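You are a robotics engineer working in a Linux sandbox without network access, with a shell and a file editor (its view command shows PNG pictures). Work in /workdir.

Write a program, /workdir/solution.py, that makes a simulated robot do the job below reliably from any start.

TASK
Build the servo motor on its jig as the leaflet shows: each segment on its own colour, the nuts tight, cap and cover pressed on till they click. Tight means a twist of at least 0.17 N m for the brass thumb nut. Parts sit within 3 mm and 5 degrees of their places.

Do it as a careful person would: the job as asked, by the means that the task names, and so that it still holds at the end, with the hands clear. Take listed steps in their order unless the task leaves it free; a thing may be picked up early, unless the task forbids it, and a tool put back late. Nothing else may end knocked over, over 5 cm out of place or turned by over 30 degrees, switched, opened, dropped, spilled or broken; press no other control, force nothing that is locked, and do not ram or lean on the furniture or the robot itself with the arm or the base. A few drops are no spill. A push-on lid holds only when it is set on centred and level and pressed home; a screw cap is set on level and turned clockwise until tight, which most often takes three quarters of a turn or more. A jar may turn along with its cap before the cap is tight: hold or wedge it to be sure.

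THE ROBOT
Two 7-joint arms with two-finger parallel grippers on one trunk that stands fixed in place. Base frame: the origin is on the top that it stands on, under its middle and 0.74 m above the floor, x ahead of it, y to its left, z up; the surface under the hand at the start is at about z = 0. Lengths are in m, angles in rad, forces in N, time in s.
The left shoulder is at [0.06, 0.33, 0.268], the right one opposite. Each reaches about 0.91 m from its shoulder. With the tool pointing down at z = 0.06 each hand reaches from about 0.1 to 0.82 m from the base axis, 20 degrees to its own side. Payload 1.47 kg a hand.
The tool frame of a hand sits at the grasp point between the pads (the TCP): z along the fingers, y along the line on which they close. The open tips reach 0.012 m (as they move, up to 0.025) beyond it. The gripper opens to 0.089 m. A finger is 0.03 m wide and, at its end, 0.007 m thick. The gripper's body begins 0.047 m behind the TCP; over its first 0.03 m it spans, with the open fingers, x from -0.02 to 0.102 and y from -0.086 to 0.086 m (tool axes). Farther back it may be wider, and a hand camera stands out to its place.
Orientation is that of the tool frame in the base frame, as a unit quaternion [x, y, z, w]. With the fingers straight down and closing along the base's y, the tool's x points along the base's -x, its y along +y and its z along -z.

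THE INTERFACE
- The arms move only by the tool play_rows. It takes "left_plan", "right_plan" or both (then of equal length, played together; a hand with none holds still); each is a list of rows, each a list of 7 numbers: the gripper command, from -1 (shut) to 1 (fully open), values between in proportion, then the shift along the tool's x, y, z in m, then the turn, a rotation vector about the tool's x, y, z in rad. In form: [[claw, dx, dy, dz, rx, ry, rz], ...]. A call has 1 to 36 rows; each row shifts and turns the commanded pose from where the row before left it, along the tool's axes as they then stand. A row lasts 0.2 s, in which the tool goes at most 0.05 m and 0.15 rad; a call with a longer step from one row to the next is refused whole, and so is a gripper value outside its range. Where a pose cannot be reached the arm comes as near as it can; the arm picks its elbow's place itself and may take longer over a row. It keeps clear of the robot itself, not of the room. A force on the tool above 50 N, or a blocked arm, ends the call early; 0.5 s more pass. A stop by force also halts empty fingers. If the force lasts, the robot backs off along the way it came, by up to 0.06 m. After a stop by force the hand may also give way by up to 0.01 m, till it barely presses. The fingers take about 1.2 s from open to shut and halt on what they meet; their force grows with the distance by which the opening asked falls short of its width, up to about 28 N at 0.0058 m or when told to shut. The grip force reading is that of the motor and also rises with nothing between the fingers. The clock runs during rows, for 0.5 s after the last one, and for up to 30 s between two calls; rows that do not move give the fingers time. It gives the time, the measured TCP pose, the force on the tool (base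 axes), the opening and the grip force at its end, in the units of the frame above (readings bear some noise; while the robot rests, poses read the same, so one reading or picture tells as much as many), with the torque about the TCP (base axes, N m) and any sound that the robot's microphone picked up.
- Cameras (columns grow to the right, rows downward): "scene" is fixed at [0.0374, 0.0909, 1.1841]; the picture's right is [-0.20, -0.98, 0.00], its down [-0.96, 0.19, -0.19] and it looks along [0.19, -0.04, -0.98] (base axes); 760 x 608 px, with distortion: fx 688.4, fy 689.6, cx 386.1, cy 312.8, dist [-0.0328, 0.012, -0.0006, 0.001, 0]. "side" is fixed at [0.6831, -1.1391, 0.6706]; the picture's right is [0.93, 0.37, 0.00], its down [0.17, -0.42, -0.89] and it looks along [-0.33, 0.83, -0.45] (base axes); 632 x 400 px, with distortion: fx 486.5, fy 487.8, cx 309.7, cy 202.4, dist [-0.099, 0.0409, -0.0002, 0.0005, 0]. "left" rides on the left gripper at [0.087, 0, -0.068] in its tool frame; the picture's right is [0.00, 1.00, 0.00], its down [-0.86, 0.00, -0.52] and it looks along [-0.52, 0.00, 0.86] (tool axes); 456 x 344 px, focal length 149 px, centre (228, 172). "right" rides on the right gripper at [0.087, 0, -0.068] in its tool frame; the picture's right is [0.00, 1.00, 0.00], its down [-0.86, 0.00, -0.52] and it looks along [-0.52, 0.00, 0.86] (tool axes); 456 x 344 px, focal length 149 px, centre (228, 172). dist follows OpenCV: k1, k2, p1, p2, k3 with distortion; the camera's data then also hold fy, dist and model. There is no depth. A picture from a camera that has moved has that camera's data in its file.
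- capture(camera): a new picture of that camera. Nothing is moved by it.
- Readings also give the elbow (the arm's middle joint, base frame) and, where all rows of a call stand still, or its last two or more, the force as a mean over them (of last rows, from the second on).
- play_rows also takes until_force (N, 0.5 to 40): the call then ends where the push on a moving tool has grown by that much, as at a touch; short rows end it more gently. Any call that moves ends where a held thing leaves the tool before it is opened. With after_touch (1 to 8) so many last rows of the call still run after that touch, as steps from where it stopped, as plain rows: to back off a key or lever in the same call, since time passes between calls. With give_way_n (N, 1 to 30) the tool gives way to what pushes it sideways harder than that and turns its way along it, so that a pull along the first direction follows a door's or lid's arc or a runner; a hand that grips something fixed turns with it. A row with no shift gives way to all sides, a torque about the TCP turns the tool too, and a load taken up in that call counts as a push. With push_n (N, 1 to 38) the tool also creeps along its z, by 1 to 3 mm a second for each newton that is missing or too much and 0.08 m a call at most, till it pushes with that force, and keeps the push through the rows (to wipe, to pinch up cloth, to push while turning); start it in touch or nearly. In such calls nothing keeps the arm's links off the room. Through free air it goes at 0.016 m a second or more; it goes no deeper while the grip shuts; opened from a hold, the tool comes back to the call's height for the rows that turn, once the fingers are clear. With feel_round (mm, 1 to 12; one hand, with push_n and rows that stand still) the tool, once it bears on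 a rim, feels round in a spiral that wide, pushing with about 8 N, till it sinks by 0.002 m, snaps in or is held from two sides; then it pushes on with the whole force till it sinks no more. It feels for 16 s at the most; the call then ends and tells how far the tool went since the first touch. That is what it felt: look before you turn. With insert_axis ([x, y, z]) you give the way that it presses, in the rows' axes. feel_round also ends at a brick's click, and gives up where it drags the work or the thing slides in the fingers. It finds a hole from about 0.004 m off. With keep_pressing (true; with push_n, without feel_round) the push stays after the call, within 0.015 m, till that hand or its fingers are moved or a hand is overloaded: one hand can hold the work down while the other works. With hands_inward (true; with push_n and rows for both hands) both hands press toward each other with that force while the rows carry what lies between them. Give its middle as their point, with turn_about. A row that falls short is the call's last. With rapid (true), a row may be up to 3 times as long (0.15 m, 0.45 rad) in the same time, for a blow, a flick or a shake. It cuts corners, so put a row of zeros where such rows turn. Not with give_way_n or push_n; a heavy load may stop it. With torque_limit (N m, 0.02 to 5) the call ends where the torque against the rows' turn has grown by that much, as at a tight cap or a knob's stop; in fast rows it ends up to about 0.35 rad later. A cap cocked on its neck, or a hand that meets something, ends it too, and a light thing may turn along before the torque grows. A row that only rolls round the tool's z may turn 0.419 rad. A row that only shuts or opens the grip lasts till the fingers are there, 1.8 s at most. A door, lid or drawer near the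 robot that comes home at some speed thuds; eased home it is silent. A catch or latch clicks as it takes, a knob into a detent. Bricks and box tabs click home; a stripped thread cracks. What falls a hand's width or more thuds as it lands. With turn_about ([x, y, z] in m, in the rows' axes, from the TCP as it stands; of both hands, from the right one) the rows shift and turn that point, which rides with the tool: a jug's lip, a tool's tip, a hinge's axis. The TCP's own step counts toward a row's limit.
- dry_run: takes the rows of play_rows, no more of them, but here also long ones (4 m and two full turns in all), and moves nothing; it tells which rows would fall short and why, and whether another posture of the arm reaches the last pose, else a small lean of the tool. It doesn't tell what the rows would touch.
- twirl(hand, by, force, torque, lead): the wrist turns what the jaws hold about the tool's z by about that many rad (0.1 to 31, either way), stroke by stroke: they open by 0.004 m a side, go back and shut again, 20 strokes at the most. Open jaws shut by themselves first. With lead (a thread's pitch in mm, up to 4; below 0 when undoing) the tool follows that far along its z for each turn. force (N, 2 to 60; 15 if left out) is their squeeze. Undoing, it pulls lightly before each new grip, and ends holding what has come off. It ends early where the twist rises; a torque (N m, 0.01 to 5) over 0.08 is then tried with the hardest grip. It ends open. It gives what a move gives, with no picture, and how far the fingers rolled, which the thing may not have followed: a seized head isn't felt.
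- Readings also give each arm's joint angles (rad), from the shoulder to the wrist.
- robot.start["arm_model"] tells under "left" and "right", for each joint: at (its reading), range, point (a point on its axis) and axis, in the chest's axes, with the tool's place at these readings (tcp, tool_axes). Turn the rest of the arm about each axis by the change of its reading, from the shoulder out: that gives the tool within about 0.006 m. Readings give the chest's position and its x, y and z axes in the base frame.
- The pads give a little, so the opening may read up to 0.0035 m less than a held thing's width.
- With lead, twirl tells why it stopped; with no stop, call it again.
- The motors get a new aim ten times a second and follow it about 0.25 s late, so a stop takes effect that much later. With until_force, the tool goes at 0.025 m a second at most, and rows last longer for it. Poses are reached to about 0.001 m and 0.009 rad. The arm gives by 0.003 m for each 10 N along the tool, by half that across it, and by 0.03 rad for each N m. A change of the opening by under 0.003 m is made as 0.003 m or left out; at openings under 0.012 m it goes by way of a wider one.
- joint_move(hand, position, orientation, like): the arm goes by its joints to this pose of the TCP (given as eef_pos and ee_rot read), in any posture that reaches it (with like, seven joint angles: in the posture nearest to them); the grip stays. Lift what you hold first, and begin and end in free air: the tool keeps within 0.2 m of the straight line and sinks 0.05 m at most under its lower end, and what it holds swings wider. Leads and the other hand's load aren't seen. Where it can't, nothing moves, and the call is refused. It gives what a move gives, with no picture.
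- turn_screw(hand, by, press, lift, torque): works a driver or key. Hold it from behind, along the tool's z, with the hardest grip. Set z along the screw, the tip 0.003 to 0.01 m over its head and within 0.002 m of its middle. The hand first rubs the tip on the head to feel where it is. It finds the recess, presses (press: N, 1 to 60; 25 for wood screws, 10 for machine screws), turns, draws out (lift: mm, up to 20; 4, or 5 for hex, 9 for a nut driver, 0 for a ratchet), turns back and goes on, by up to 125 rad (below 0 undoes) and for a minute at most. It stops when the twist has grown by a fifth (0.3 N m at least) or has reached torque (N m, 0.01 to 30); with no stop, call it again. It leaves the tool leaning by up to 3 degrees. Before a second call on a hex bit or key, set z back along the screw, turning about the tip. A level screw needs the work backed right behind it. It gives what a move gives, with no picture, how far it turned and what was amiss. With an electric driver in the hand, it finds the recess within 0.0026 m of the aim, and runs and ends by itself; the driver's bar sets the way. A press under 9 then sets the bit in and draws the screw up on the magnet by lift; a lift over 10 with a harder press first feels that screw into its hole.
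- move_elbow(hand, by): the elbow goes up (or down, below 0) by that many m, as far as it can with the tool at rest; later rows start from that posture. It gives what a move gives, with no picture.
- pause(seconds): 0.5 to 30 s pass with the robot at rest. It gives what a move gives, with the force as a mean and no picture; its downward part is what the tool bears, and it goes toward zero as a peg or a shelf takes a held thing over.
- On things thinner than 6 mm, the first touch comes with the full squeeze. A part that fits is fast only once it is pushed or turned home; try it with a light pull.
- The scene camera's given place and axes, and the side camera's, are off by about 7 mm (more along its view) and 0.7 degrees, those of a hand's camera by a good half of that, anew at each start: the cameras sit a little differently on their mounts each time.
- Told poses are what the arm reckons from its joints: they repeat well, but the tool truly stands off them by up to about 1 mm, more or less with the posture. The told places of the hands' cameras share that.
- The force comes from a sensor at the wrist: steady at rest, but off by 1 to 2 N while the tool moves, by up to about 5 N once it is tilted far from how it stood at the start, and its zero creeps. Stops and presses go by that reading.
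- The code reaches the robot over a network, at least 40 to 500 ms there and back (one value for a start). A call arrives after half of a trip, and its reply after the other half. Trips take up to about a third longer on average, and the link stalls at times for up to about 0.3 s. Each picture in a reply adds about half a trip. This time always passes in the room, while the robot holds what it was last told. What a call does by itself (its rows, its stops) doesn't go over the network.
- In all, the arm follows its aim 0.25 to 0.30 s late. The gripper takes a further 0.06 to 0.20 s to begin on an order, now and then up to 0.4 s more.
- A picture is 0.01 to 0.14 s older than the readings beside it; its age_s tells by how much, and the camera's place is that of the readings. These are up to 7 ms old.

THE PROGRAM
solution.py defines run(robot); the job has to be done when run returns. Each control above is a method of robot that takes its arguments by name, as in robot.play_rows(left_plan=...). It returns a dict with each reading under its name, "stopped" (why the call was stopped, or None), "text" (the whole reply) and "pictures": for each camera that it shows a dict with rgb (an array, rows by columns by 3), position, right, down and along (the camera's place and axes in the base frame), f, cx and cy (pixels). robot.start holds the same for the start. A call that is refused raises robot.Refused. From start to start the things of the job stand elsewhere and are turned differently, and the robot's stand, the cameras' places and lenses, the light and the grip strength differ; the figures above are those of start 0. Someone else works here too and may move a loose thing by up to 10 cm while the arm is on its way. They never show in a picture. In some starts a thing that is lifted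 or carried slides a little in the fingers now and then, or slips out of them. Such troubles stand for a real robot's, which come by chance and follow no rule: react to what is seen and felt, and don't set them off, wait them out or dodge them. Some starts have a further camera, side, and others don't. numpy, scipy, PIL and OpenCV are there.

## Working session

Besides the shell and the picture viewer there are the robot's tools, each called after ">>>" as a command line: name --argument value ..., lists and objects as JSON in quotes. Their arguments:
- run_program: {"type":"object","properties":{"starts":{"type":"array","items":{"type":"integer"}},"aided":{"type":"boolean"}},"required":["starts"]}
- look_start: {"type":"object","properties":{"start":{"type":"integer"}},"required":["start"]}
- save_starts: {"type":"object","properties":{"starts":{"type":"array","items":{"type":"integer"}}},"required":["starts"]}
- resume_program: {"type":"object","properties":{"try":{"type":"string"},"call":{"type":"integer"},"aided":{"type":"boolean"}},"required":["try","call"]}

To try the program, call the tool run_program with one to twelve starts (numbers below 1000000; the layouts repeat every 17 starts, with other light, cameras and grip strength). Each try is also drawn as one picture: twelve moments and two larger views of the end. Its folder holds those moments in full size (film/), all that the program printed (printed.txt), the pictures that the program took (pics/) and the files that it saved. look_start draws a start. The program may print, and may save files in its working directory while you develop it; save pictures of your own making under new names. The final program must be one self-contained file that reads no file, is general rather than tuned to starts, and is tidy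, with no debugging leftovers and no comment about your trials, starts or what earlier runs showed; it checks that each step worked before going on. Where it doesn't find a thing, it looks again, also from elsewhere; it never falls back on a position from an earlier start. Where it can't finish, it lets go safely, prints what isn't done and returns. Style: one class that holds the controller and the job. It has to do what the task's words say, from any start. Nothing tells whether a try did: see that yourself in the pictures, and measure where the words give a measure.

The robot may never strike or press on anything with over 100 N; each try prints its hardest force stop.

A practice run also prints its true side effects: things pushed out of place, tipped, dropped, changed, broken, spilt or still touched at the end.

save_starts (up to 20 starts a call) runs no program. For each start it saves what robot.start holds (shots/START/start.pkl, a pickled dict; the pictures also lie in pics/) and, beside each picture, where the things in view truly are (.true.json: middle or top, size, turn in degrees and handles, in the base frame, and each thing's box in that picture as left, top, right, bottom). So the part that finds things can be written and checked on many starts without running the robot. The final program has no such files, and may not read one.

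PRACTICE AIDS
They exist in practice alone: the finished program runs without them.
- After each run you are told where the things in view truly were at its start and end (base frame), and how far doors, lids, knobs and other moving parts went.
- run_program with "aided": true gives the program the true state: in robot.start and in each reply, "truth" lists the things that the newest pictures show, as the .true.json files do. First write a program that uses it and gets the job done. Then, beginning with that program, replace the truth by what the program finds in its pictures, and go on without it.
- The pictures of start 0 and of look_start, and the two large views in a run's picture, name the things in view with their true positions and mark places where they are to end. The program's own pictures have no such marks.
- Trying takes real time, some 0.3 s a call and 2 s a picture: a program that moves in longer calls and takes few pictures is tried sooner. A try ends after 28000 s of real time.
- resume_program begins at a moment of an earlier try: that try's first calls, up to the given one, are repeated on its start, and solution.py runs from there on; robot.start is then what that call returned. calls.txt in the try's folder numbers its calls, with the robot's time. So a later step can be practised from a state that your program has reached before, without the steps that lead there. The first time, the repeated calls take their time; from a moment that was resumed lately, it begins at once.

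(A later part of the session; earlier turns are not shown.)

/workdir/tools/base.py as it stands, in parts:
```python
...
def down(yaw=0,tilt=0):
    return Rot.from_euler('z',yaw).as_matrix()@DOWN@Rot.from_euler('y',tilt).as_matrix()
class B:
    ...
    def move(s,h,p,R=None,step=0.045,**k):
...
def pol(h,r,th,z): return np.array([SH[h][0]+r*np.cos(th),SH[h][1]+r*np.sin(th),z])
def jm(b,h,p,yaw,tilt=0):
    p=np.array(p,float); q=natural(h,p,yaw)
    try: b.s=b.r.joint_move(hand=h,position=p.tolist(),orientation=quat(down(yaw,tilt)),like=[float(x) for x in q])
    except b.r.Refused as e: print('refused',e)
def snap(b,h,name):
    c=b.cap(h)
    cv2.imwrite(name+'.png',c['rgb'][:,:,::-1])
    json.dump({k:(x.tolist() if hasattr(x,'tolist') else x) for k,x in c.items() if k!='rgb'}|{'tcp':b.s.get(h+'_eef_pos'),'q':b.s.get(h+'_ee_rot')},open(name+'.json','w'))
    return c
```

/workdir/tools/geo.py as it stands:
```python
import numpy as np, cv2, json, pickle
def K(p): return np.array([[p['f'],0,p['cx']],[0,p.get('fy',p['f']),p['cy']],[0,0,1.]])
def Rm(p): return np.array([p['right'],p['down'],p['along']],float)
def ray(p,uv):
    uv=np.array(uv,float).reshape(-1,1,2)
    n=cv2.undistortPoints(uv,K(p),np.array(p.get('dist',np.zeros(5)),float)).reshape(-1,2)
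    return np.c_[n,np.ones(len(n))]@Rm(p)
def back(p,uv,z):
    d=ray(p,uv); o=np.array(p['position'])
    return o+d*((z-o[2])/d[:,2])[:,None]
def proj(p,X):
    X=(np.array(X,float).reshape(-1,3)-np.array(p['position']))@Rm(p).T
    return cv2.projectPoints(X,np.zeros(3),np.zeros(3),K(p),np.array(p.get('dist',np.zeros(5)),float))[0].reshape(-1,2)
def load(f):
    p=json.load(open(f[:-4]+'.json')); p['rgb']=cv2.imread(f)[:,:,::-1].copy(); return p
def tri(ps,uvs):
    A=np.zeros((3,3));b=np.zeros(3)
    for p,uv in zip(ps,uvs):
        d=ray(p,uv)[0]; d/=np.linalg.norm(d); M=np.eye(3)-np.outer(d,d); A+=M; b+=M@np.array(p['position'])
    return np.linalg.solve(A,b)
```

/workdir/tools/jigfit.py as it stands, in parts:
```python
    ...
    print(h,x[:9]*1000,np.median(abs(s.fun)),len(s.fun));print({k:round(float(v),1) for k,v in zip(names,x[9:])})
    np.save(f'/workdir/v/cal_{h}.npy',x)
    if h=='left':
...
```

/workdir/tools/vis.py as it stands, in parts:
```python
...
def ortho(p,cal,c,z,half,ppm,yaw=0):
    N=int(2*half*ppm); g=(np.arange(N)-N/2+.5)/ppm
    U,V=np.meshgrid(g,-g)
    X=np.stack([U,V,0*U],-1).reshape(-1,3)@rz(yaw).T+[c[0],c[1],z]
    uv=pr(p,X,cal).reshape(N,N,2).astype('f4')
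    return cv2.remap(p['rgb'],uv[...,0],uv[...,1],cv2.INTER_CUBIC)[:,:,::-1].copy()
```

>>> run_program --starts '[144,162,180,198,216,234,252,270,288]'

```text
start 144: the program ran to its end; ended at 67 s after 53 calls; force stops 0; side effects: none; picture: runs/009_start144/film.png
truly, at the start (base frame, m): motor bearing middle [0.219, 0.23, 0.005], turned 40.0 degrees; motor bearing middle [0.361, 0.411, 0.005], turned 145.0 degrees; yellow stator segment middle [0.374, 0.261, 0.026], turned 163.0 degrees; green stator segment middle [0.441, 0.046, 0.026], turned 25.0 degrees; red stator segment middle [0.447, 0.418, 0.026], turned -63.0 degrees; yellow stator segment middle [0.311, 0.313, 0.026], turned 4.0 degrees; green stator segment middle [0.508, 0.536, 0.026], turned -144.0 degrees; red stator segment middle [0.516, 0.318, 0.026], turned -69.0 degrees; orange bus ring middle [0.61, 0.403, 0.005], turned 76.0 degrees; blue stator housing middle [0.496, -0.274, 0.034], turned -108.0 degrees; servo rotor middle [0.295, -0.183, 0.07], turned 100.0 degrees; front shield middle [0.37, -0.482, 0.014], turned -80.0 degrees; brown lip seal middle [0.248, -0.414, 0.005], turned 142.0 degrees; black shaft spacer middle [0.264, -0.047, 0.005], turned 165.0 degrees; toothed pulley middle [0.2, -0.481, 0.011], turned 1.0 degrees; brass thumb nut middle [0.201, -0.315, 0.007], turned 118.0 degrees
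truly, at the end (base frame, m): motor bearing middle [0.219, 0.23, 0.005], turned 40.0 degrees; motor bearing middle [0.361, 0.411, 0.005], turned 145.0 degrees; yellow stator segment middle [0.374, 0.261, 0.026], turned 163.0 degrees; green stator segment middle [0.441, 0.046, 0.026], turned 25.0 degrees; red stator segment middle [0.447, 0.418, 0.026], turned -63.0 degrees; yellow stator segment middle [0.311, 0.313, 0.026], turned 4.0 degrees; green stator segment middle [0.508, 0.536, 0.026], turned -144.0 degrees; red stator segment middle [0.516, 0.318, 0.026], turned -69.0 degrees; orange bus ring middle [0.61, 0.403, 0.005], turned 76.0 degrees; blue stator housing middle [0.496, -0.274, 0.034], turned -108.0 degrees; servo rotor middle [0.295, -0.183, 0.07], turned 100.0 degrees; front shield middle [0.37, -0.482, 0.014], turned -80.0 degrees; brown lip seal middle [0.248, -0.414, 0.005], turned 142.0 degrees; black shaft spacer middle [0.264, -0.047, 0.005], turned 165.0 degrees; toothed pulley middle [0.2, -0.481, 0.011], turned 1.0 degrees; brass thumb nut middle [0.201, -0.315, 0.007], turned 118.0 degrees

start 162: the program ran to its end; ended at 66 s after 53 calls; force stops 0; side effects: none; picture: runs/009_start162/film.png
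truly, at the start (base frame, m): motor bearing middle [0.242, -0.107, 0.005], turned -3.0 degrees; motor bearing middle [0.409, 0.101, 0.005], turned -56.0 degrees; yellow stator segment middle [0.581, 0.128, 0.026], turned -137.0 degrees; green stator segment middle [0.135, 0.037, 0.026], turned 17.0 degrees; red stator segment middle [0.119, 0.1, 0.026], turned 88.0 degrees; yellow stator segment middle [0.239, 0.052, 0.026], turned 109.0 degrees; green stator segment middle [0.392, -0.134, 0.026], turned 150.0 degrees; red stator segment middle [0.344, 0.103, 0.026], turned -65.0 degrees; orange bus ring middle [0.224, 0.234, 0.005], turned 3.0 degrees; blue stator housing middle [0.199, -0.448, 0.034], turned -110.0 degrees; servo rotor middle [0.355, -0.404, 0.07], turned -113.0 degrees; front shield middle [0.479, -0.612, 0.014], turned -171.0 degrees; brown lip seal middle [0.194, -0.272, 0.005], turned 31.0 degrees; black shaft spacer middle [0.42, -0.5, 0.005], turned -119.0 degrees; toothed pulley middle [0.334, -0.531, 0.011], turned -53.0 degrees; brass thumb nut middle [0.342, -0.469, 0.007], turned -132.0 degrees
truly, at the end (base frame, m): motor bearing middle [0.242, -0.107, 0.005], turned -3.0 degrees; motor bearing middle [0.409, 0.101, 0.005], turned -56.0 degrees; yellow stator segment middle [0.581, 0.128, 0.026], turned -137.0 degrees; green stator segment middle [0.135, 0.037, 0.026], turned 17.0 degrees; red stator segment middle [0.119, 0.1, 0.026], turned 88.0 degrees; yellow stator segment middle [0.239, 0.052, 0.026], turned 109.0 degrees; green stator segment middle [0.392, -0.134, 0.026], turned 150.0 degrees; red stator segment middle [0.344, 0.103, 0.026], turned -65.0 degrees; orange bus ring middle [0.224, 0.234, 0.005], turned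 3.0 degrees; blue stator housing middle [0.199, -0.448, 0.034], turned -110.0 degrees; servo rotor middle [0.355, -0.404, 0.07], turned -113.0 degrees; front shield middle [0.479, -0.612, 0.014], turned -171.0 degrees; brown lip seal middle [0.194, -0.272, 0.005], turned 31.0 degrees; black shaft spacer middle [0.42, -0.5, 0.005], turned -119.0 degrees; toothed pulley middle [0.334, -0.531, 0.011], turned -53.0 degrees; brass thumb nut middle [0.342, -0.469, 0.007], turned -132.0 degrees

start 180: the program ran to its end; ended at 65 s after 53 calls; force stops 0; side effects: none; picture: runs/009_start180/film.png
truly, at the start (base frame, m): motor bearing middle [0.407, 0.021, 0.005], turned -63.0 degrees; motor bearing middle [0.083, -0.063, 0.005], turned -129.0 degrees; yellow stator segment middle [0.306, 0.001, 0.026], turned 96.0 degrees; green stator segment middle [0.191, -0.115, 0.026], turned 174.0 degrees; red stator segment middle [0.2, 0.095, 0.026], turned 165.0 degrees; yellow stator segment middle [0.232, 0.344, 0.026], turned -80.0 degrees; green stator segment middle [0.178, 0.207, 0.026], turned -4.0 degrees; red stator segment middle [0.26, 0.261, 0.026], turned 41.0 degrees; orange bus ring middle [0.294, 0.124, 0.005], turned 145.0 degrees; blue stator housing middle [0.106, -0.542, 0.034], turned -34.0 degrees; servo rotor middle [0.385, -0.13, 0.07], turned -141.0 degrees; front shield middle [0.422, -0.55, 0.014], turned 165.0 degrees; brown lip seal middle [0.139, -0.13, 0.005], turned 32.0 degrees; black shaft spacer middle [0.185, -0.393, 0.005], turned -119.0 degrees; toothed pulley middle [0.386, -0.431, 0.011], turned 89.0 degrees; brass thumb nut middle [0.14, -0.041, 0.007], turned -79.0 degrees
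truly, at the end (base frame, m): motor bearing middle [0.407, 0.021, 0.005], turned -63.0 degrees; motor bearing middle [0.083, -0.063, 0.005], turned -129.0 degrees; yellow stator segment middle [0.306, 0.001, 0.026], turned 96.0 degrees; green stator segment middle [0.191, -0.115, 0.026], turned 174.0 degrees; red stator segment middle [0.2, 0.095, 0.026], turned 165.0 degrees; yellow stator segment middle [0.232, 0.344, 0.026], turned -80.0 degrees; green stator segment middle [0.178, 0.207, 0.026], turned -4.0 degrees; red stator segment middle [0.26, 0.261, 0.026], turned 41.0 degrees; orange bus ring middle [0.294, 0.124, 0.005], turned 145.0 degrees; blue stator housing middle [0.106, -0.542, 0.034], turned -34.0 degrees; servo rotor middle [0.385, -0.13, 0.07], turned -141.0 degrees; front shield middle [0.422, -0.55, 0.014], turned 165.0 degrees; brown lip seal middle [0.139, -0.13, 0.005], turned 32.0 degrees; black shaft spacer middle [0.185, -0.393, 0.005], turned -119.0 degrees; toothed pulley middle [0.386, -0.431, 0.011], turned 89.0 degrees; brass thumb nut middle [0.14, -0.041, 0.007], turned -79.0 degrees

start 198: the program ran to its end; ended at 64 s after 53 calls; force stops 0; side effects: none; picture: runs/009_start198/film.png
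truly, at the start (base frame, m): motor bearing middle [0.28, 0.157, 0.005], turned 7.0 degrees; motor bearing middle [0.576, 0.392, 0.005], turned 139.0 degrees; yellow stator segment middle [0.452, -0.075, 0.026], turned -147.0 degrees; green stator segment middle [0.364, 0.114, 0.026], turned 107.0 degrees; red stator segment middle [0.595, 0.237, 0.026], turned -89.0 degrees; yellow stator segment middle [0.429, 0.235, 0.026], turned 67.0 degrees; green stator segment middle [0.444, 0.068, 0.026], turned -117.0 degrees; red stator segment middle [0.354, 0.258, 0.026], turned 124.0 degrees; orange bus ring middle [0.241, 0.349, 0.005], turned 91.0 degrees; blue stator housing middle [0.466, -0.335, 0.034], turned -77.0 degrees; servo rotor middle [0.388, -0.154, 0.07], turned 81.0 degrees; front shield middle [0.358, -0.533, 0.014], turned 126.0 degrees; brown lip seal middle [0.221, -0.044, 0.005], turned -16.0 degrees; black shaft spacer middle [0.328, -0.308, 0.005], turned -49.0 degrees; toothed pulley middle [0.289, -0.219, 0.011], turned -34.0 degrees; brass thumb nut middle [0.16, 0.016, 0.007], turned 172.0 degrees
truly, at the end (base frame, m): motor bearing middle [0.28, 0.157, 0.005], turned 7.0 degrees; motor bearing middle [0.576, 0.392, 0.005], turned 139.0 degrees; yellow stator segment middle [0.452, -0.075, 0.026], turned -147.0 degrees; green stator segment middle [0.364, 0.114, 0.026], turned 107.0 degrees; red stator segment middle [0.595, 0.237, 0.026], turned -89.0 degrees; yellow stator segment middle [0.429, 0.235, 0.026], turned 67.0 degrees; green stator segment middle [0.444, 0.068, 0.026], turned -117.0 degrees; red stator segment middle [0.354, 0.258, 0.026], turned 124.0 degrees; orange bus ring middle [0.241, 0.349, 0.005], turned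 91.0 degrees; blue stator housing middle [0.466, -0.335, 0.034], turned -77.0 degrees; servo rotor middle [0.388, -0.154, 0.07], turned 81.0 degrees; front shield middle [0.358, -0.533, 0.014], turned 126.0 degrees; brown lip seal middle [0.221, -0.044, 0.005], turned -16.0 degrees; black shaft spacer middle [0.328, -0.308, 0.005], turned -49.0 degrees; toothed pulley middle [0.289, -0.219, 0.011], turned -34.0 degrees; brass thumb nut middle [0.16, 0.016, 0.007], turned 172.0 degrees

start 216: the program ran to its end; ended at 68 s after 53 calls; force stops 0; side effects: none; picture: runs/009_start216/film.png
truly, at the start (base frame, m): motor bearing middle [0.345, 0.307, 0.005], turned 130.0 degrees; motor bearing middle [0.388, 0.076, 0.005], turned 179.0 degrees; yellow stator segment middle [0.309, 0.062, 0.026], turned -165.0 degrees; green stator segment middle [0.518, 0.11, 0.026], turned 69.0 degrees; red stator segment middle [0.26, 0.384, 0.026], turned -138.0 degrees; yellow stator segment middle [0.211, -0.091, 0.026], turned -58.0 degrees; green stator segment middle [0.411, -0.016, 0.026], turned -14.0 degrees; red stator segment middle [0.461, -0.012, 0.026], turned 98.0 degrees; orange bus ring middle [0.165, 0.035, 0.005], turned -131.0 degrees; blue stator housing middle [0.272, -0.414, 0.034], turned -169.0 degrees; servo rotor middle [0.381, -0.54, 0.07], turned -129.0 degrees; front shield middle [0.569, -0.512, 0.014], turned -87.0 degrees; brown lip seal middle [0.423, -0.612, 0.005], turned -66.0 degrees; black shaft spacer middle [0.125, -0.481, 0.005], turned -142.0 degrees; toothed pulley middle [0.463, -0.466, 0.011], turned -108.0 degrees; brass thumb nut middle [0.165, -0.255, 0.007], turned -144.0 degrees
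truly, at the end (base frame, m): motor bearing middle [0.345, 0.307, 0.005], turned 130.0 degrees; motor bearing middle [0.388, 0.076, 0.005], turned 179.0 degrees; yellow stator segment middle [0.309, 0.062, 0.026], turned -165.0 degrees; green stator segment middle [0.518, 0.11, 0.026], turned 69.0 degrees; red stator segment middle [0.26, 0.384, 0.026], turned -138.0 degrees; yellow stator segment middle [0.211, -0.091, 0.026], turned -58.0 degrees; green stator segment middle [0.411, -0.016, 0.026], turned -14.0 degrees; red stator segment middle [0.461, -0.012, 0.026], turned 98.0 degrees; orange bus ring middle [0.165, 0.035, 0.005], turned -131.0 degrees; blue stator housing middle [0.272, -0.414, 0.034], turned -169.0 degrees; servo rotor middle [0.381, -0.54, 0.07], turned -129.0 degrees; front shield middle [0.569, -0.512, 0.014], turned -87.0 degrees; brown lip seal middle [0.423, -0.612, 0.005], turned -66.0 degrees; black shaft spacer middle [0.125, -0.481, 0.005], turned -142.0 degrees; toothed pulley middle [0.463, -0.466, 0.011], turned -108.0 degrees; brass thumb nut middle [0.165, -0.255, 0.007], turned -144.0 degrees

start 234: the program ran to its end; ended at 86 s after 53 calls; force stops 0; side effects: none; picture: runs/009_start234/film.png
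truly, at the start (base frame, m): motor bearing middle [0.137, 0.043, 0.005], turned 131.0 degrees; motor bearing middle [0.525, 0.108, 0.005], turned -122.0 degrees; yellow stator segment middle [0.607, 0.217, 0.026], turned -96.0 degrees; green stator segment middle [0.379, 0.033, 0.026], turned -25.0 degrees; red stator segment middle [0.339, 0.351, 0.026], turned -80.0 degrees; yellow stator segment middle [0.438, -0.141, 0.026], turned -62.0 degrees; green stator segment middle [0.46, 0.245, 0.026], turned 102.0 degrees; red stator segment middle [0.468, -0.286, 0.026], turned -128.0 degrees; orange bus ring middle [0.292, 0.045, 0.005], turned -94.0 degrees; blue stator housing middle [0.408, -0.448, 0.034], turned -98.0 degrees; servo rotor middle [0.211, -0.323, 0.07], turned 168.0 degrees; front shield middle [0.448, -0.592, 0.014], turned 72.0 degrees; brown lip seal middle [0.324, -0.267, 0.005], turned -156.0 degrees; black shaft spacer middle [0.288, -0.529, 0.005], turned -179.0 degrees; toothed pulley middle [0.285, -0.444, 0.011], turned -110.0 degrees; brass thumb nut middle [0.287, -0.039, 0.007], turned -96.0 degrees
truly, at the end (base frame, m): motor bearing middle [0.137, 0.043, 0.005], turned 131.0 degrees; motor bearing middle [0.525, 0.108, 0.005], turned -122.0 degrees; yellow stator segment middle [0.607, 0.217, 0.026], turned -96.0 degrees; green stator segment middle [0.379, 0.033, 0.026], turned -25.0 degrees; red stator segment middle [0.339, 0.351, 0.026], turned -80.0 degrees; yellow stator segment middle [0.438, -0.141, 0.026], turned -62.0 degrees; green stator segment middle [0.46, 0.245, 0.026], turned 102.0 degrees; red stator segment middle [0.468, -0.286, 0.026], turned -128.0 degrees; orange bus ring middle [0.292, 0.045,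 0.005], turned -94.0 degrees; blue stator housing middle [0.408, -0.448, 0.034], turned -98.0 degrees; servo rotor middle [0.211, -0.323, 0.07], turned 168.0 degrees; front shield middle [0.448, -0.592, 0.014], turned 72.0 degrees; brown lip seal middle [0.324, -0.267, 0.005], turned -156.0 degrees; black shaft spacer middle [0.288, -0.529, 0.005], turned -179.0 degrees; toothed pulley middle [0.285, -0.444, 0.011], turned -110.0 degrees; brass thumb nut middle [0.287, -0.039, 0.007], turned -96.0 degrees

start 252: the program ran to its end; ended at 72 s after 53 calls; force stops 0; side effects: none; picture: runs/009_start252/film.png
truly, at the start (base frame, m): motor bearing middle [0.343, 0.197, 0.005], turned -10.0 degrees; motor bearing middle [0.131, 0.117, 0.005], turned 112.0 degrees; yellow stator segment middle [0.352, 0.036, 0.026], turned -113.0 degrees; green stator segment middle [0.21, 0.027, 0.026], turned 85.0 degrees; red stator segment middle [0.286, 0.148, 0.026], turned 143.0 degrees; yellow stator segment middle [0.337, 0.418, 0.026], turned -22.0 degrees; green stator segment middle [0.291, 0.06, 0.026], turned -157.0 degrees; red stator segment middle [0.094, 0.017, 0.026], turned -14.0 degrees; orange bus ring middle [0.488, 0.237, 0.005], turned -95.0 degrees; blue stator housing middle [0.102, -0.121, 0.034], turned 17.0 degrees; servo rotor middle [0.385, -0.033, 0.07], turned -18.0 degrees; front shield middle [0.567, -0.397, 0.014], turned 43.0 degrees; brown lip seal middle [0.357, -0.355, 0.005], turned 61.0 degrees; black shaft spacer middle [0.211, -0.3, 0.005], turned 130.0 degrees; toothed pulley middle [0.23, -0.393, 0.011], turned 8.0 degrees; brass thumb nut middle [0.142, -0.233, 0.007], turned 89.0 degrees
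truly, at the end (base frame, m): motor bearing middle [0.343, 0.197, 0.005], turned -10.0 degrees; motor bearing middle [0.131, 0.117, 0.005], turned 112.0 degrees; yellow stator segment middle [0.352, 0.036, 0.026], turned -113.0 degrees; green stator segment middle [0.21, 0.027, 0.026], turned 85.0 degrees; red stator segment middle [0.286, 0.148, 0.026], turned 143.0 degrees; yellow stator segment middle [0.337, 0.418, 0.026], turned -22.0 degrees; green stator segment middle [0.291, 0.06, 0.026], turned -157.0 degrees; red stator segment middle [0.094, 0.017, 0.026], turned -14.0 degrees; orange bus ring middle [0.488, 0.237, 0.005], turned -95.0 degrees; blue stator housing middle [0.102, -0.121, 0.034], turned 17.0 degrees; servo rotor middle [0.385, -0.033, 0.07], turned -18.0 degrees; front shield middle [0.567, -0.397, 0.014], turned 43.0 degrees; brown lip seal middle [0.357, -0.355, 0.005], turned 61.0 degrees; black shaft spacer middle [0.211, -0.3, 0.005], turned 130.0 degrees; toothed pulley middle [0.23, -0.393, 0.011], turned 8.0 degrees; brass thumb nut middle [0.142, -0.233, 0.007], turned 89.0 degrees

start 270: the program ran to its end; ended at 67 s after 53 calls; force stops 0; side effects: none; picture: runs/009_start270/film.png
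truly, at the start (base frame, m): motor bearing middle [0.259, 0.122, 0.005], turned -167.0 degrees; motor bearing middle [0.295, 0.198, 0.005], turned 71.0 degrees; yellow stator segment middle [0.415, 0.018, 0.026], turned 165.0 degrees; green stator segment middle [0.448, 0.19, 0.026], turned 91.0 degrees; red stator segment middle [0.43, 0.329, 0.026], turned 62.0 degrees; yellow stator segment middle [0.242, 0.403, 0.026], turned 79.0 degrees; green stator segment middle [0.381, 0.406, 0.026], turned -144.0 degrees; red stator segment middle [0.37, 0.271, 0.026], turned -104.0 degrees; orange bus ring middle [0.57, 0.267, 0.005], turned 140.0 degrees; blue stator housing middle [0.375, -0.366, 0.034], turned 30.0 degrees; servo rotor middle [0.239, -0.033, 0.07], turned 1.0 degrees; front shield middle [0.388, -0.528, 0.014], turned 46.0 degrees; brown lip seal middle [0.455, -0.113, 0.005], turned -157.0 degrees; black shaft spacer middle [0.57, -0.36, 0.005], turned 13.0 degrees; toothed pulley middle [0.26, -0.473, 0.011], turned -14.0 degrees; brass thumb nut middle [0.163, -0.437, 0.007], turned -155.0 degrees
truly, at the end (base frame, m): motor bearing middle [0.259, 0.122, 0.005], turned -167.0 degrees; motor bearing middle [0.295, 0.198, 0.005], turned 71.0 degrees; yellow stator segment middle [0.415, 0.018, 0.026], turned 165.0 degrees; green stator segment middle [0.448, 0.19, 0.026], turned 91.0 degrees; red stator segment middle [0.43, 0.329, 0.026], turned 62.0 degrees; yellow stator segment middle [0.242, 0.403, 0.026], turned 79.0 degrees; green stator segment middle [0.381, 0.406, 0.026], turned -144.0 degrees; red stator segment middle [0.37, 0.271, 0.026], turned -104.0 degrees; orange bus ring middle [0.57, 0.267, 0.005], turned 140.0 degrees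; blue stator housing middle [0.375, -0.366, 0.034], turned 30.0 degrees; servo rotor middle [0.239, -0.033, 0.07], turned 1.0 degrees; front shield middle [0.388, -0.528, 0.014], turned 46.0 degrees; brown lip seal middle [0.455, -0.113, 0.005], turned -157.0 degrees; black shaft spacer middle [0.57, -0.36, 0.005], turned 13.0 degrees; toothed pulley middle [0.26, -0.473, 0.011], turned -14.0 degrees; brass thumb nut middle [0.163, -0.437, 0.007], turned -155.0 degrees

start 288: the program ran to its end; ended at 64 s after 53 calls; force stops 0; side effects: none; picture: runs/009_start288/film.png
truly, at the start (base frame, m): motor bearing middle [0.583, 0.27, 0.005], turned -107.0 degrees; motor bearing middle [0.222, 0.08, 0.005], turned -29.0 degrees; yellow stator segment middle [0.172, 0.345, 0.026], turned 131.0 degrees; green stator segment middle [0.297, -0.226, 0.026], turned -57.0 degrees; red stator segment middle [0.386, 0.201, 0.026], turned -26.0 degrees; yellow stator segment middle [0.577, 0.14, 0.026], turned 153.0 degrees; green stator segment middle [0.444, 0.176, 0.026], turned -47.0 degrees; red stator segment middle [0.336, 0.035, 0.026], turned 87.0 degrees; orange bus ring middle [0.374, 0.356, 0.005], turned 176.0 degrees; blue stator housing middle [0.416, -0.362, 0.034], turned -85.0 degrees; servo rotor middle [0.188, -0.306, 0.07], turned -35.0 degrees; front shield middle [0.321, -0.642, 0.014], turned 165.0 degrees; brown lip seal middle [0.242, -0.439, 0.005], turned 160.0 degrees; black shaft spacer middle [0.288, -0.435, 0.005], turned -179.0 degrees; toothed pulley middle [0.504, -0.472, 0.011], turned 62.0 degrees; brass thumb nut middle [0.508, -0.404, 0.007], turned -32.0 degrees
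truly, at the end (base frame, m): motor bearing middle [0.583, 0.27, 0.005], turned -107.0 degrees; motor bearing middle [0.222, 0.08, 0.005], turned -29.0 degrees; yellow stator segment middle [0.172, 0.345, 0.026], turned 131.0 degrees; green stator segment middle [0.297, -0.226, 0.026], turned -57.0 degrees; red stator segment middle [0.386, 0.201, 0.026], turned -26.0 degrees; yellow stator segment middle [0.577, 0.14, 0.026], turned 153.0 degrees; green stator segment middle [0.444, 0.176, 0.026], turned -47.0 degrees; red stator segment middle [0.336, 0.035, 0.026], turned 87.0 degrees; orange bus ring middle [0.374, 0.356, 0.005], turned 176.0 degrees; blue stator housing middle [0.416, -0.362, 0.034], turned -85.0 degrees; servo rotor middle [0.188, -0.306, 0.07], turned -35.0 degrees; front shield middle [0.321, -0.642, 0.014], turned 165.0 degrees; brown lip seal middle [0.242, -0.439, 0.005], turned 160.0 degrees; black shaft spacer middle [0.288, -0.435, 0.005], turned -179.0 degrees; toothed pulley middle [0.504, -0.472, 0.011], turned 62.0 degrees; brass thumb nut middle [0.508, -0.404, 0.007], turned -32.0 degrees
```

```bash
cd /workdir; grep -l . runs/00[89]_*/printed.txt; cat runs/00[89]_*/printed.txt | head; python3 - <<'E'
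import sys,glob; sys.path.insert(0,'/workdir/tools')
from geo import *; from vis import *
def mosaic(d):
    xs=np.arange(0.85,-0.1,-0.002); ys=np.arange(0.75,-0.9,-0.002)
    Y,X=np.meshgrid(ys,xs); P=np.stack([X,Y,0*X+0.008],-1).reshape(-1,3)
    out=np.zeros(X.shape+(3,),'u1');best=np.full(X.shape,9.)
    for h in('left','right'):
        for k in range(8):
            p=load(f'{d}/{h}{k}.png');uv=pr(p,P,np.zeros(6)).reshape(*X.shape,2).astype('f4')
            dep=((P-p['position'])@np.array(p['along'])).reshape(X.shape)
            w=np.hypot(X-p['position'][0],Y-p['position'][1]);ok=(dep>0.05)&(uv[...,0]>0)&(uv[...,0]<455)&(uv[...,1]>0)&(uv[...,1]<200)&(w<best)
            out[ok]=cv2.remap(p['rgb'],uv[...,0],uv[...,1],cv2.INTER_LINEAR)[ok];best[ok]=w[ok]
    return out[:,:,::-1]
ims=[mosaic('/workdir/runs/'+d) for d in ('008_start72','008_start126','009_start180','009_start234')]
cv2.imwrite('/workdir/v/a.png',np.vstack([np.hstack(ims[:2]),np.hstack(ims[2:])]))
E
```

```text
(no output)
```

View /workdir/v/a.png

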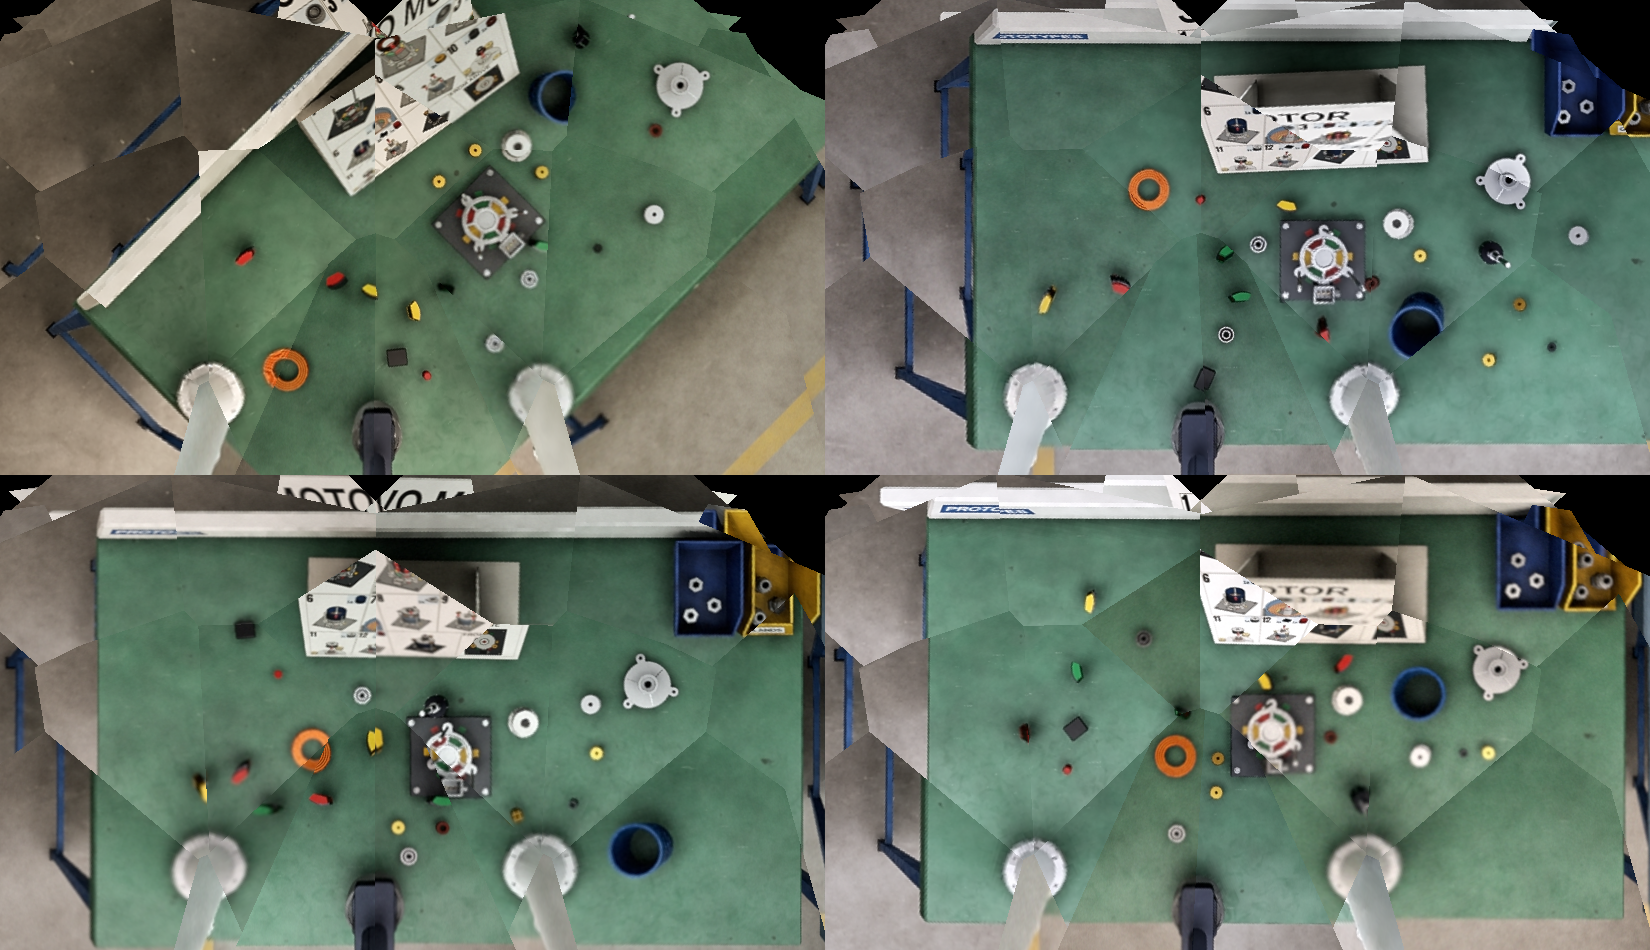

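```bash
cd /workdir
cat > tools/stats.py <<'E'
import sys,glob,re; sys.path.insert(0,'/workdir/tools')
from geo import *; from vis import *
def norm(rgb):
    im=rgb.astype('f4'); s=im[:200:2,::2].reshape(-1,3)
    m=(s[:,1]>1.2*s[:,0])&(s[:,1]>1.08*s[:,2])&(s[:,1]>45)
    t=np.median(s[m],0); return im*(np.array([75,120,92])/t).astype('f4'),t
if __name__=='__main__':
  rows={};T=[]
  for d in sorted(glob.glob('/workdir/runs/00[89]_*')):
    lay=int(re.findall(r'start(\d+)',d)[0])%17
    th=json.load(open(f'/workdir/shots/{lay}/pics/000_scene.true.json'))['things']
    ps=[load(f'{d}/{h}{k}.png') for h in('left','right') for k in range(8)]
    for p in ps: p['rgb'],t=norm(p['rgb']);T.append(t)
    for i,t in enumerate(th):
        if i in (1,5,6,7):continue
        c=np.array(t['centre']);c[2]=t['foot_top_z'][1] if i!=10 else 0.055
        def cost(p):
            uv=pr(p,c[None],np.zeros(6))[0]
            return np.hypot(*(c-p['position'])[:2])+(0 if 10<uv[0]<446 and 10<uv[1]<195 else 9)
        p=min(ps,key=cost)
        half=0.036 if i not in(8,9,11) else 0.07
        rows.setdefault(i,[]).append(cv2.resize(np.clip(ortho(p,np.zeros(6),c,c[2],half,1500)*0.85,0,255).astype('u1'),(100,100)))
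  cv2.imwrite('/workdir/v/a.png',np.vstack([np.hstack(r) for r in rows.values()]))
  print(np.percentile(T,[0,5,50,95,100],axis=0))
E
python3 tools/stats.py
```

```text
[[ 51.    78.    57.  ]
 [ 62.    89.    66.  ]
 [ 81.   113.    89.  ]
 [ 97.   132.   109.45]
 [109.   140.   122.  ]]
```

View /workdir/v/a.png

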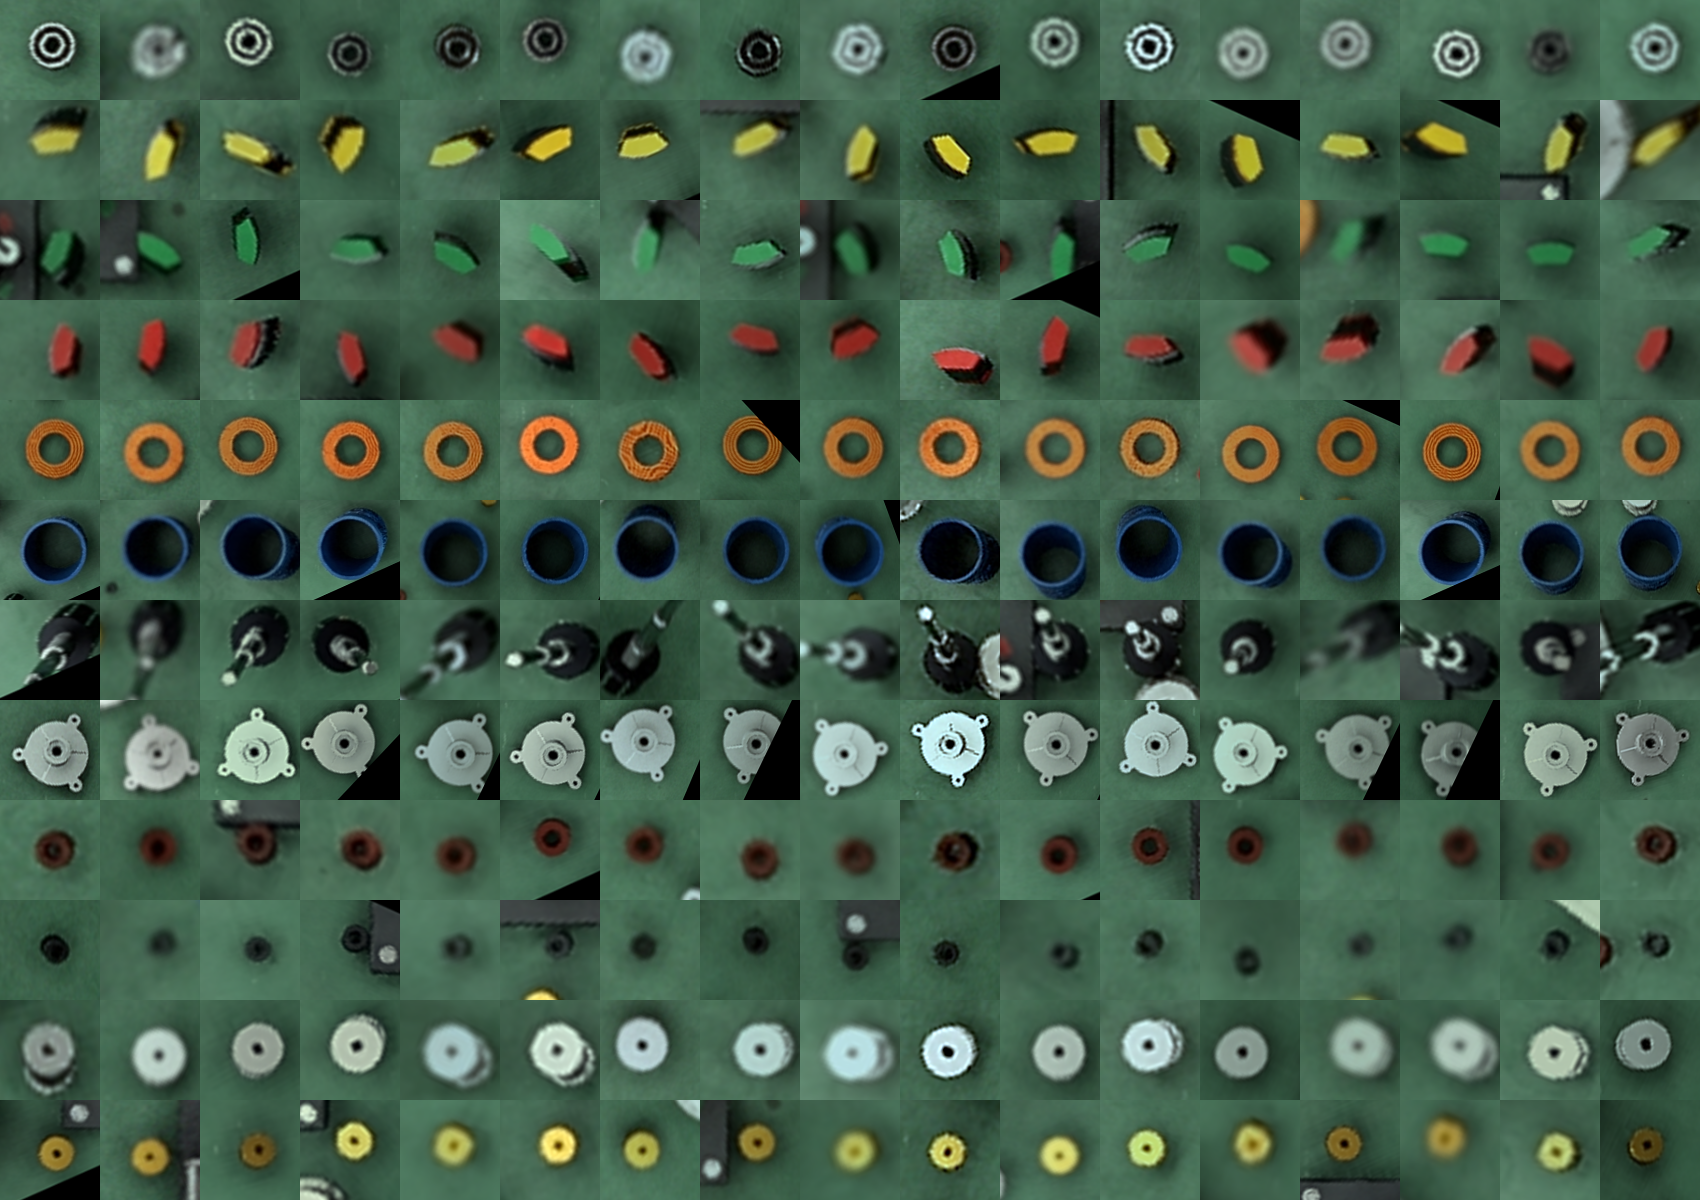

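```bash
cd /workdir
cat > solution.py <<'E'
import sys,os,time
sys.path.insert(0,'/workdir/tools')
from base import *
def run(robot):
    b=B(robot)
    S={'left':1,'right':-1}
    def park(h): jm(b,h,pol(h,0.35,1.3*S[h],0.36),1.3*S[h]+np.pi)
    def view(h,name,t,yaw,z,off,tilt=0):
        p=np.array([*t,z])-down(yaw)@np.array([off,0,0])
        jm(b,h,[p[0],p[1],0.24],yaw,tilt); b.move(h,p,down(yaw,tilt)); b.s=robot.pause(seconds=0.5); snap(b,h,name); b.move(h,[p[0],p[1],0.24])
    park('right')
    view('left','cover_t',(0.446,0.425),np.pi,0.07,0.06)
    view('left','cover_o',(0.446,0.425),np.pi,0.045,0.0)
    view('left','ring_t',(0.452,0.333),np.pi,0.09,0.05)
    view('left','cap_o',(0.203,0.186),1.57,0.05,0.0)
    view('left','bear_o',(0.169,0.106),1.57,0.045,0.0)
    view('left','seg_o',(0.329,0.353),np.radians(98+90),0.075,0.0)
    park('left')
    view('right','hous_t',(0.151,-0.071),np.pi,0.14,0.04)
    view('right','hous_o',(0.151,-0.071),np.pi,0.11,-0.05)
    view('right','rotor_o',(0.079,-0.17),np.pi,0.12,-0.06)
    view('right','rotor_o2',(0.079,-0.17),np.pi,0.07,-0.10)
    view('right','shield_t',(0.426,-0.364),np.pi,0.10,0.04)
    view('right','shield_o',(0.426,-0.364),-1.57,0.06,-0.04)
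    view('right','nut_o',(0.307,-0.349),1.57,0.045,0.0)
    view('right','pulley_o',(0.143,-0.433),2.2,0.10,-0.10)
E
```

```text
(no output)
```

>>> run_program --starts '[0]'

```text
start 0: the program ran to its end; ended at 92 s after 72 calls; force stops 0; side effects: none; picture: runs/010_start0/film.png
truly, at the start (base frame, m): motor bearing middle [0.169, 0.106, 0.005], turned 122.0 degrees; motor bearing middle [0.465, 0.078, 0.005], turned -80.0 degrees; yellow stator segment middle [0.329, 0.353, 0.026], turned 98.0 degrees; green stator segment middle [0.44, -0.007, 0.026], turned -22.0 degrees; red stator segment middle [0.354, 0.257, 0.026], turned 170.0 degrees; yellow stator segment middle [0.247, 0.526, 0.026], turned -173.0 degrees; green stator segment middle [0.209, 0.354, 0.026], turned 116.0 degrees; red stator segment middle [0.291, 0.172, 0.026], turned -33.0 degrees; orange bus ring middle [0.452, 0.333, 0.005], turned 64.0 degrees; blue stator housing middle [0.151, -0.071, 0.034], turned -170.0 degrees; servo rotor middle [0.079, -0.17, 0.07], turned -94.0 degrees; front shield middle [0.426, -0.364, 0.014], turned 91.0 degrees; brown lip seal middle [0.292, -0.245, 0.005], turned -33.0 degrees; black shaft spacer middle [0.548, -0.343, 0.005], turned 97.0 degrees; toothed pulley middle [0.143, -0.433, 0.011], turned 170.0 degrees; brass thumb nut middle [0.248, -0.102, 0.007], turned -54.0 degrees
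truly, at the end (base frame, m): motor bearing middle [0.229, 0.154, 0.005], turned 118.0 degrees; motor bearing middle [0.465, 0.078, 0.005], turned -80.0 degrees; yellow stator segment middle [0.329, 0.353, 0.026], turned 98.0 degrees; green stator segment middle [0.44, -0.007, 0.026], turned -22.0 degrees; red stator segment middle [0.354, 0.257, 0.026], turned 170.0 degrees; yellow stator segment middle [0.247, 0.526, 0.026], turned -173.0 degrees; green stator segment middle [0.209, 0.354, 0.026], turned 116.0 degrees; red stator segment middle [0.291, 0.172, 0.026], turned -33.0 degrees; orange bus ring middle [0.452, 0.333, 0.005], turned 64.0 degrees; blue stator housing middle [0.15, -0.07, 0.034], turned -170.0 degrees; servo rotor middle [0.079, -0.17, 0.07], turned -94.0 degrees; front shield middle [0.426, -0.364, 0.014], turned 91.0 degrees; brown lip seal middle [0.292, -0.245, 0.005], turned -33.0 degrees; black shaft spacer middle [0.548, -0.343, 0.005], turned 97.0 degrees; toothed pulley middle [0.143, -0.433, 0.011], turned 170.0 degrees; brass thumb nut middle [0.248, -0.102, 0.007], turned -54.0 degrees
```

```bash
cd /workdir; python3 - <<'E'
import sys; sys.path.insert(0,'/workdir/tools')
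from geo import *; from vis import *
C={h:np.load(f'v/cal_{h}.npy')[:6] for h in('left','right')}
def side(f,h,c,z0,half,ppm):
    # vertical plane through the axis, facing the camera
    p=load(f);d=np.array(c)-p['position'][:2];d/=np.linalg.norm(d);t=np.array([d[1],-d[0],0])
    N=int(2*half*ppm); g=(np.arange(N)-N/2+.5)/ppm;U,V=np.meshgrid(g,-g)
    X=np.array([*c,z0])+U[...,None]*t+V[...,None]*[0,0,1]
    uv=pr(p,X.reshape(-1,3),C[h]).reshape(N,N,2).astype('f4')
    im=cv2.remap(p['rgb'],uv[...,0],uv[...,1],cv2.INTER_CUBIC)[:,:,::-1];im=(255*(im/255.)**0.65).astype('u1').copy()
    for z in range(-50,200,10):
        y=int(N/2-(z/1000-z0)*ppm);cv2.line(im,(0,y),(25,y),(0,255,255));cv2.putText(im,str(z),(28,y+4),0,.4,(0,255,255))
    for k in range(-8,9): x=int(N/2+k*.01*ppm);cv2.line(im,(x,N-15),(x,N),(0,255,255))
    return cv2.resize(im,(450,450))
def top(f,h,c,z,half):
    im=ortho(load(f),C[h],c,z,half,225/half);im=(255*(im/255.)**0.65).astype('u1');N=len(im)
    for k in range(-8,9): x=int(N/2+k*.01*225/half);cv2.line(im,(x,N-15),(x,N),(0,255,255));cv2.line(im,(0,x),(15,x),(0,255,255))
    return cv2.resize(im,(450,450))
d='runs/010_start0/'
A=[top(d+'hous_t.png','right',(0.151,-0.071),0.068,0.055),side(d+'hous_o.png','right',(0.15,-0.07),0.04,0.075,3000),side(d+'rotor_o.png','right',(0.079,-0.17),0.07,0.085,2650),side(d+'rotor_o2.png','right',(0.079,-0.17),0.07,0.085,2650)]
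B=[top(d+'shield_t.png','right',(0.426,-0.364),0.012,0.075),side(d+'shield_o.png','right',(0.426,-0.356),0.014,0.075,3000),top(d+'cover_t.png','left',(0.446,0.425),0.012,0.04),side(d+'cover_o.png','left',(0.446,0.425),0.01,0.04,5625)]
D=[side(d+'cap_o.png','left',(0.203,0.186),0.01,0.02,11250),side(d+'nut_o.png','right',(0.307,-0.349),0.01,0.025,9000),side(d+'pulley_o.png','right',(0.143,-0.433),0.01,0.035,6430),cv2.resize(cv2.imread(d+'bear_o.png')[0:344,56:400],(450,450))]
cv2.imwrite('v/a.png',np.vstack([np.hstack(A),np.hstack(B),np.hstack(D)]))
E
```

```text
(no output)
```

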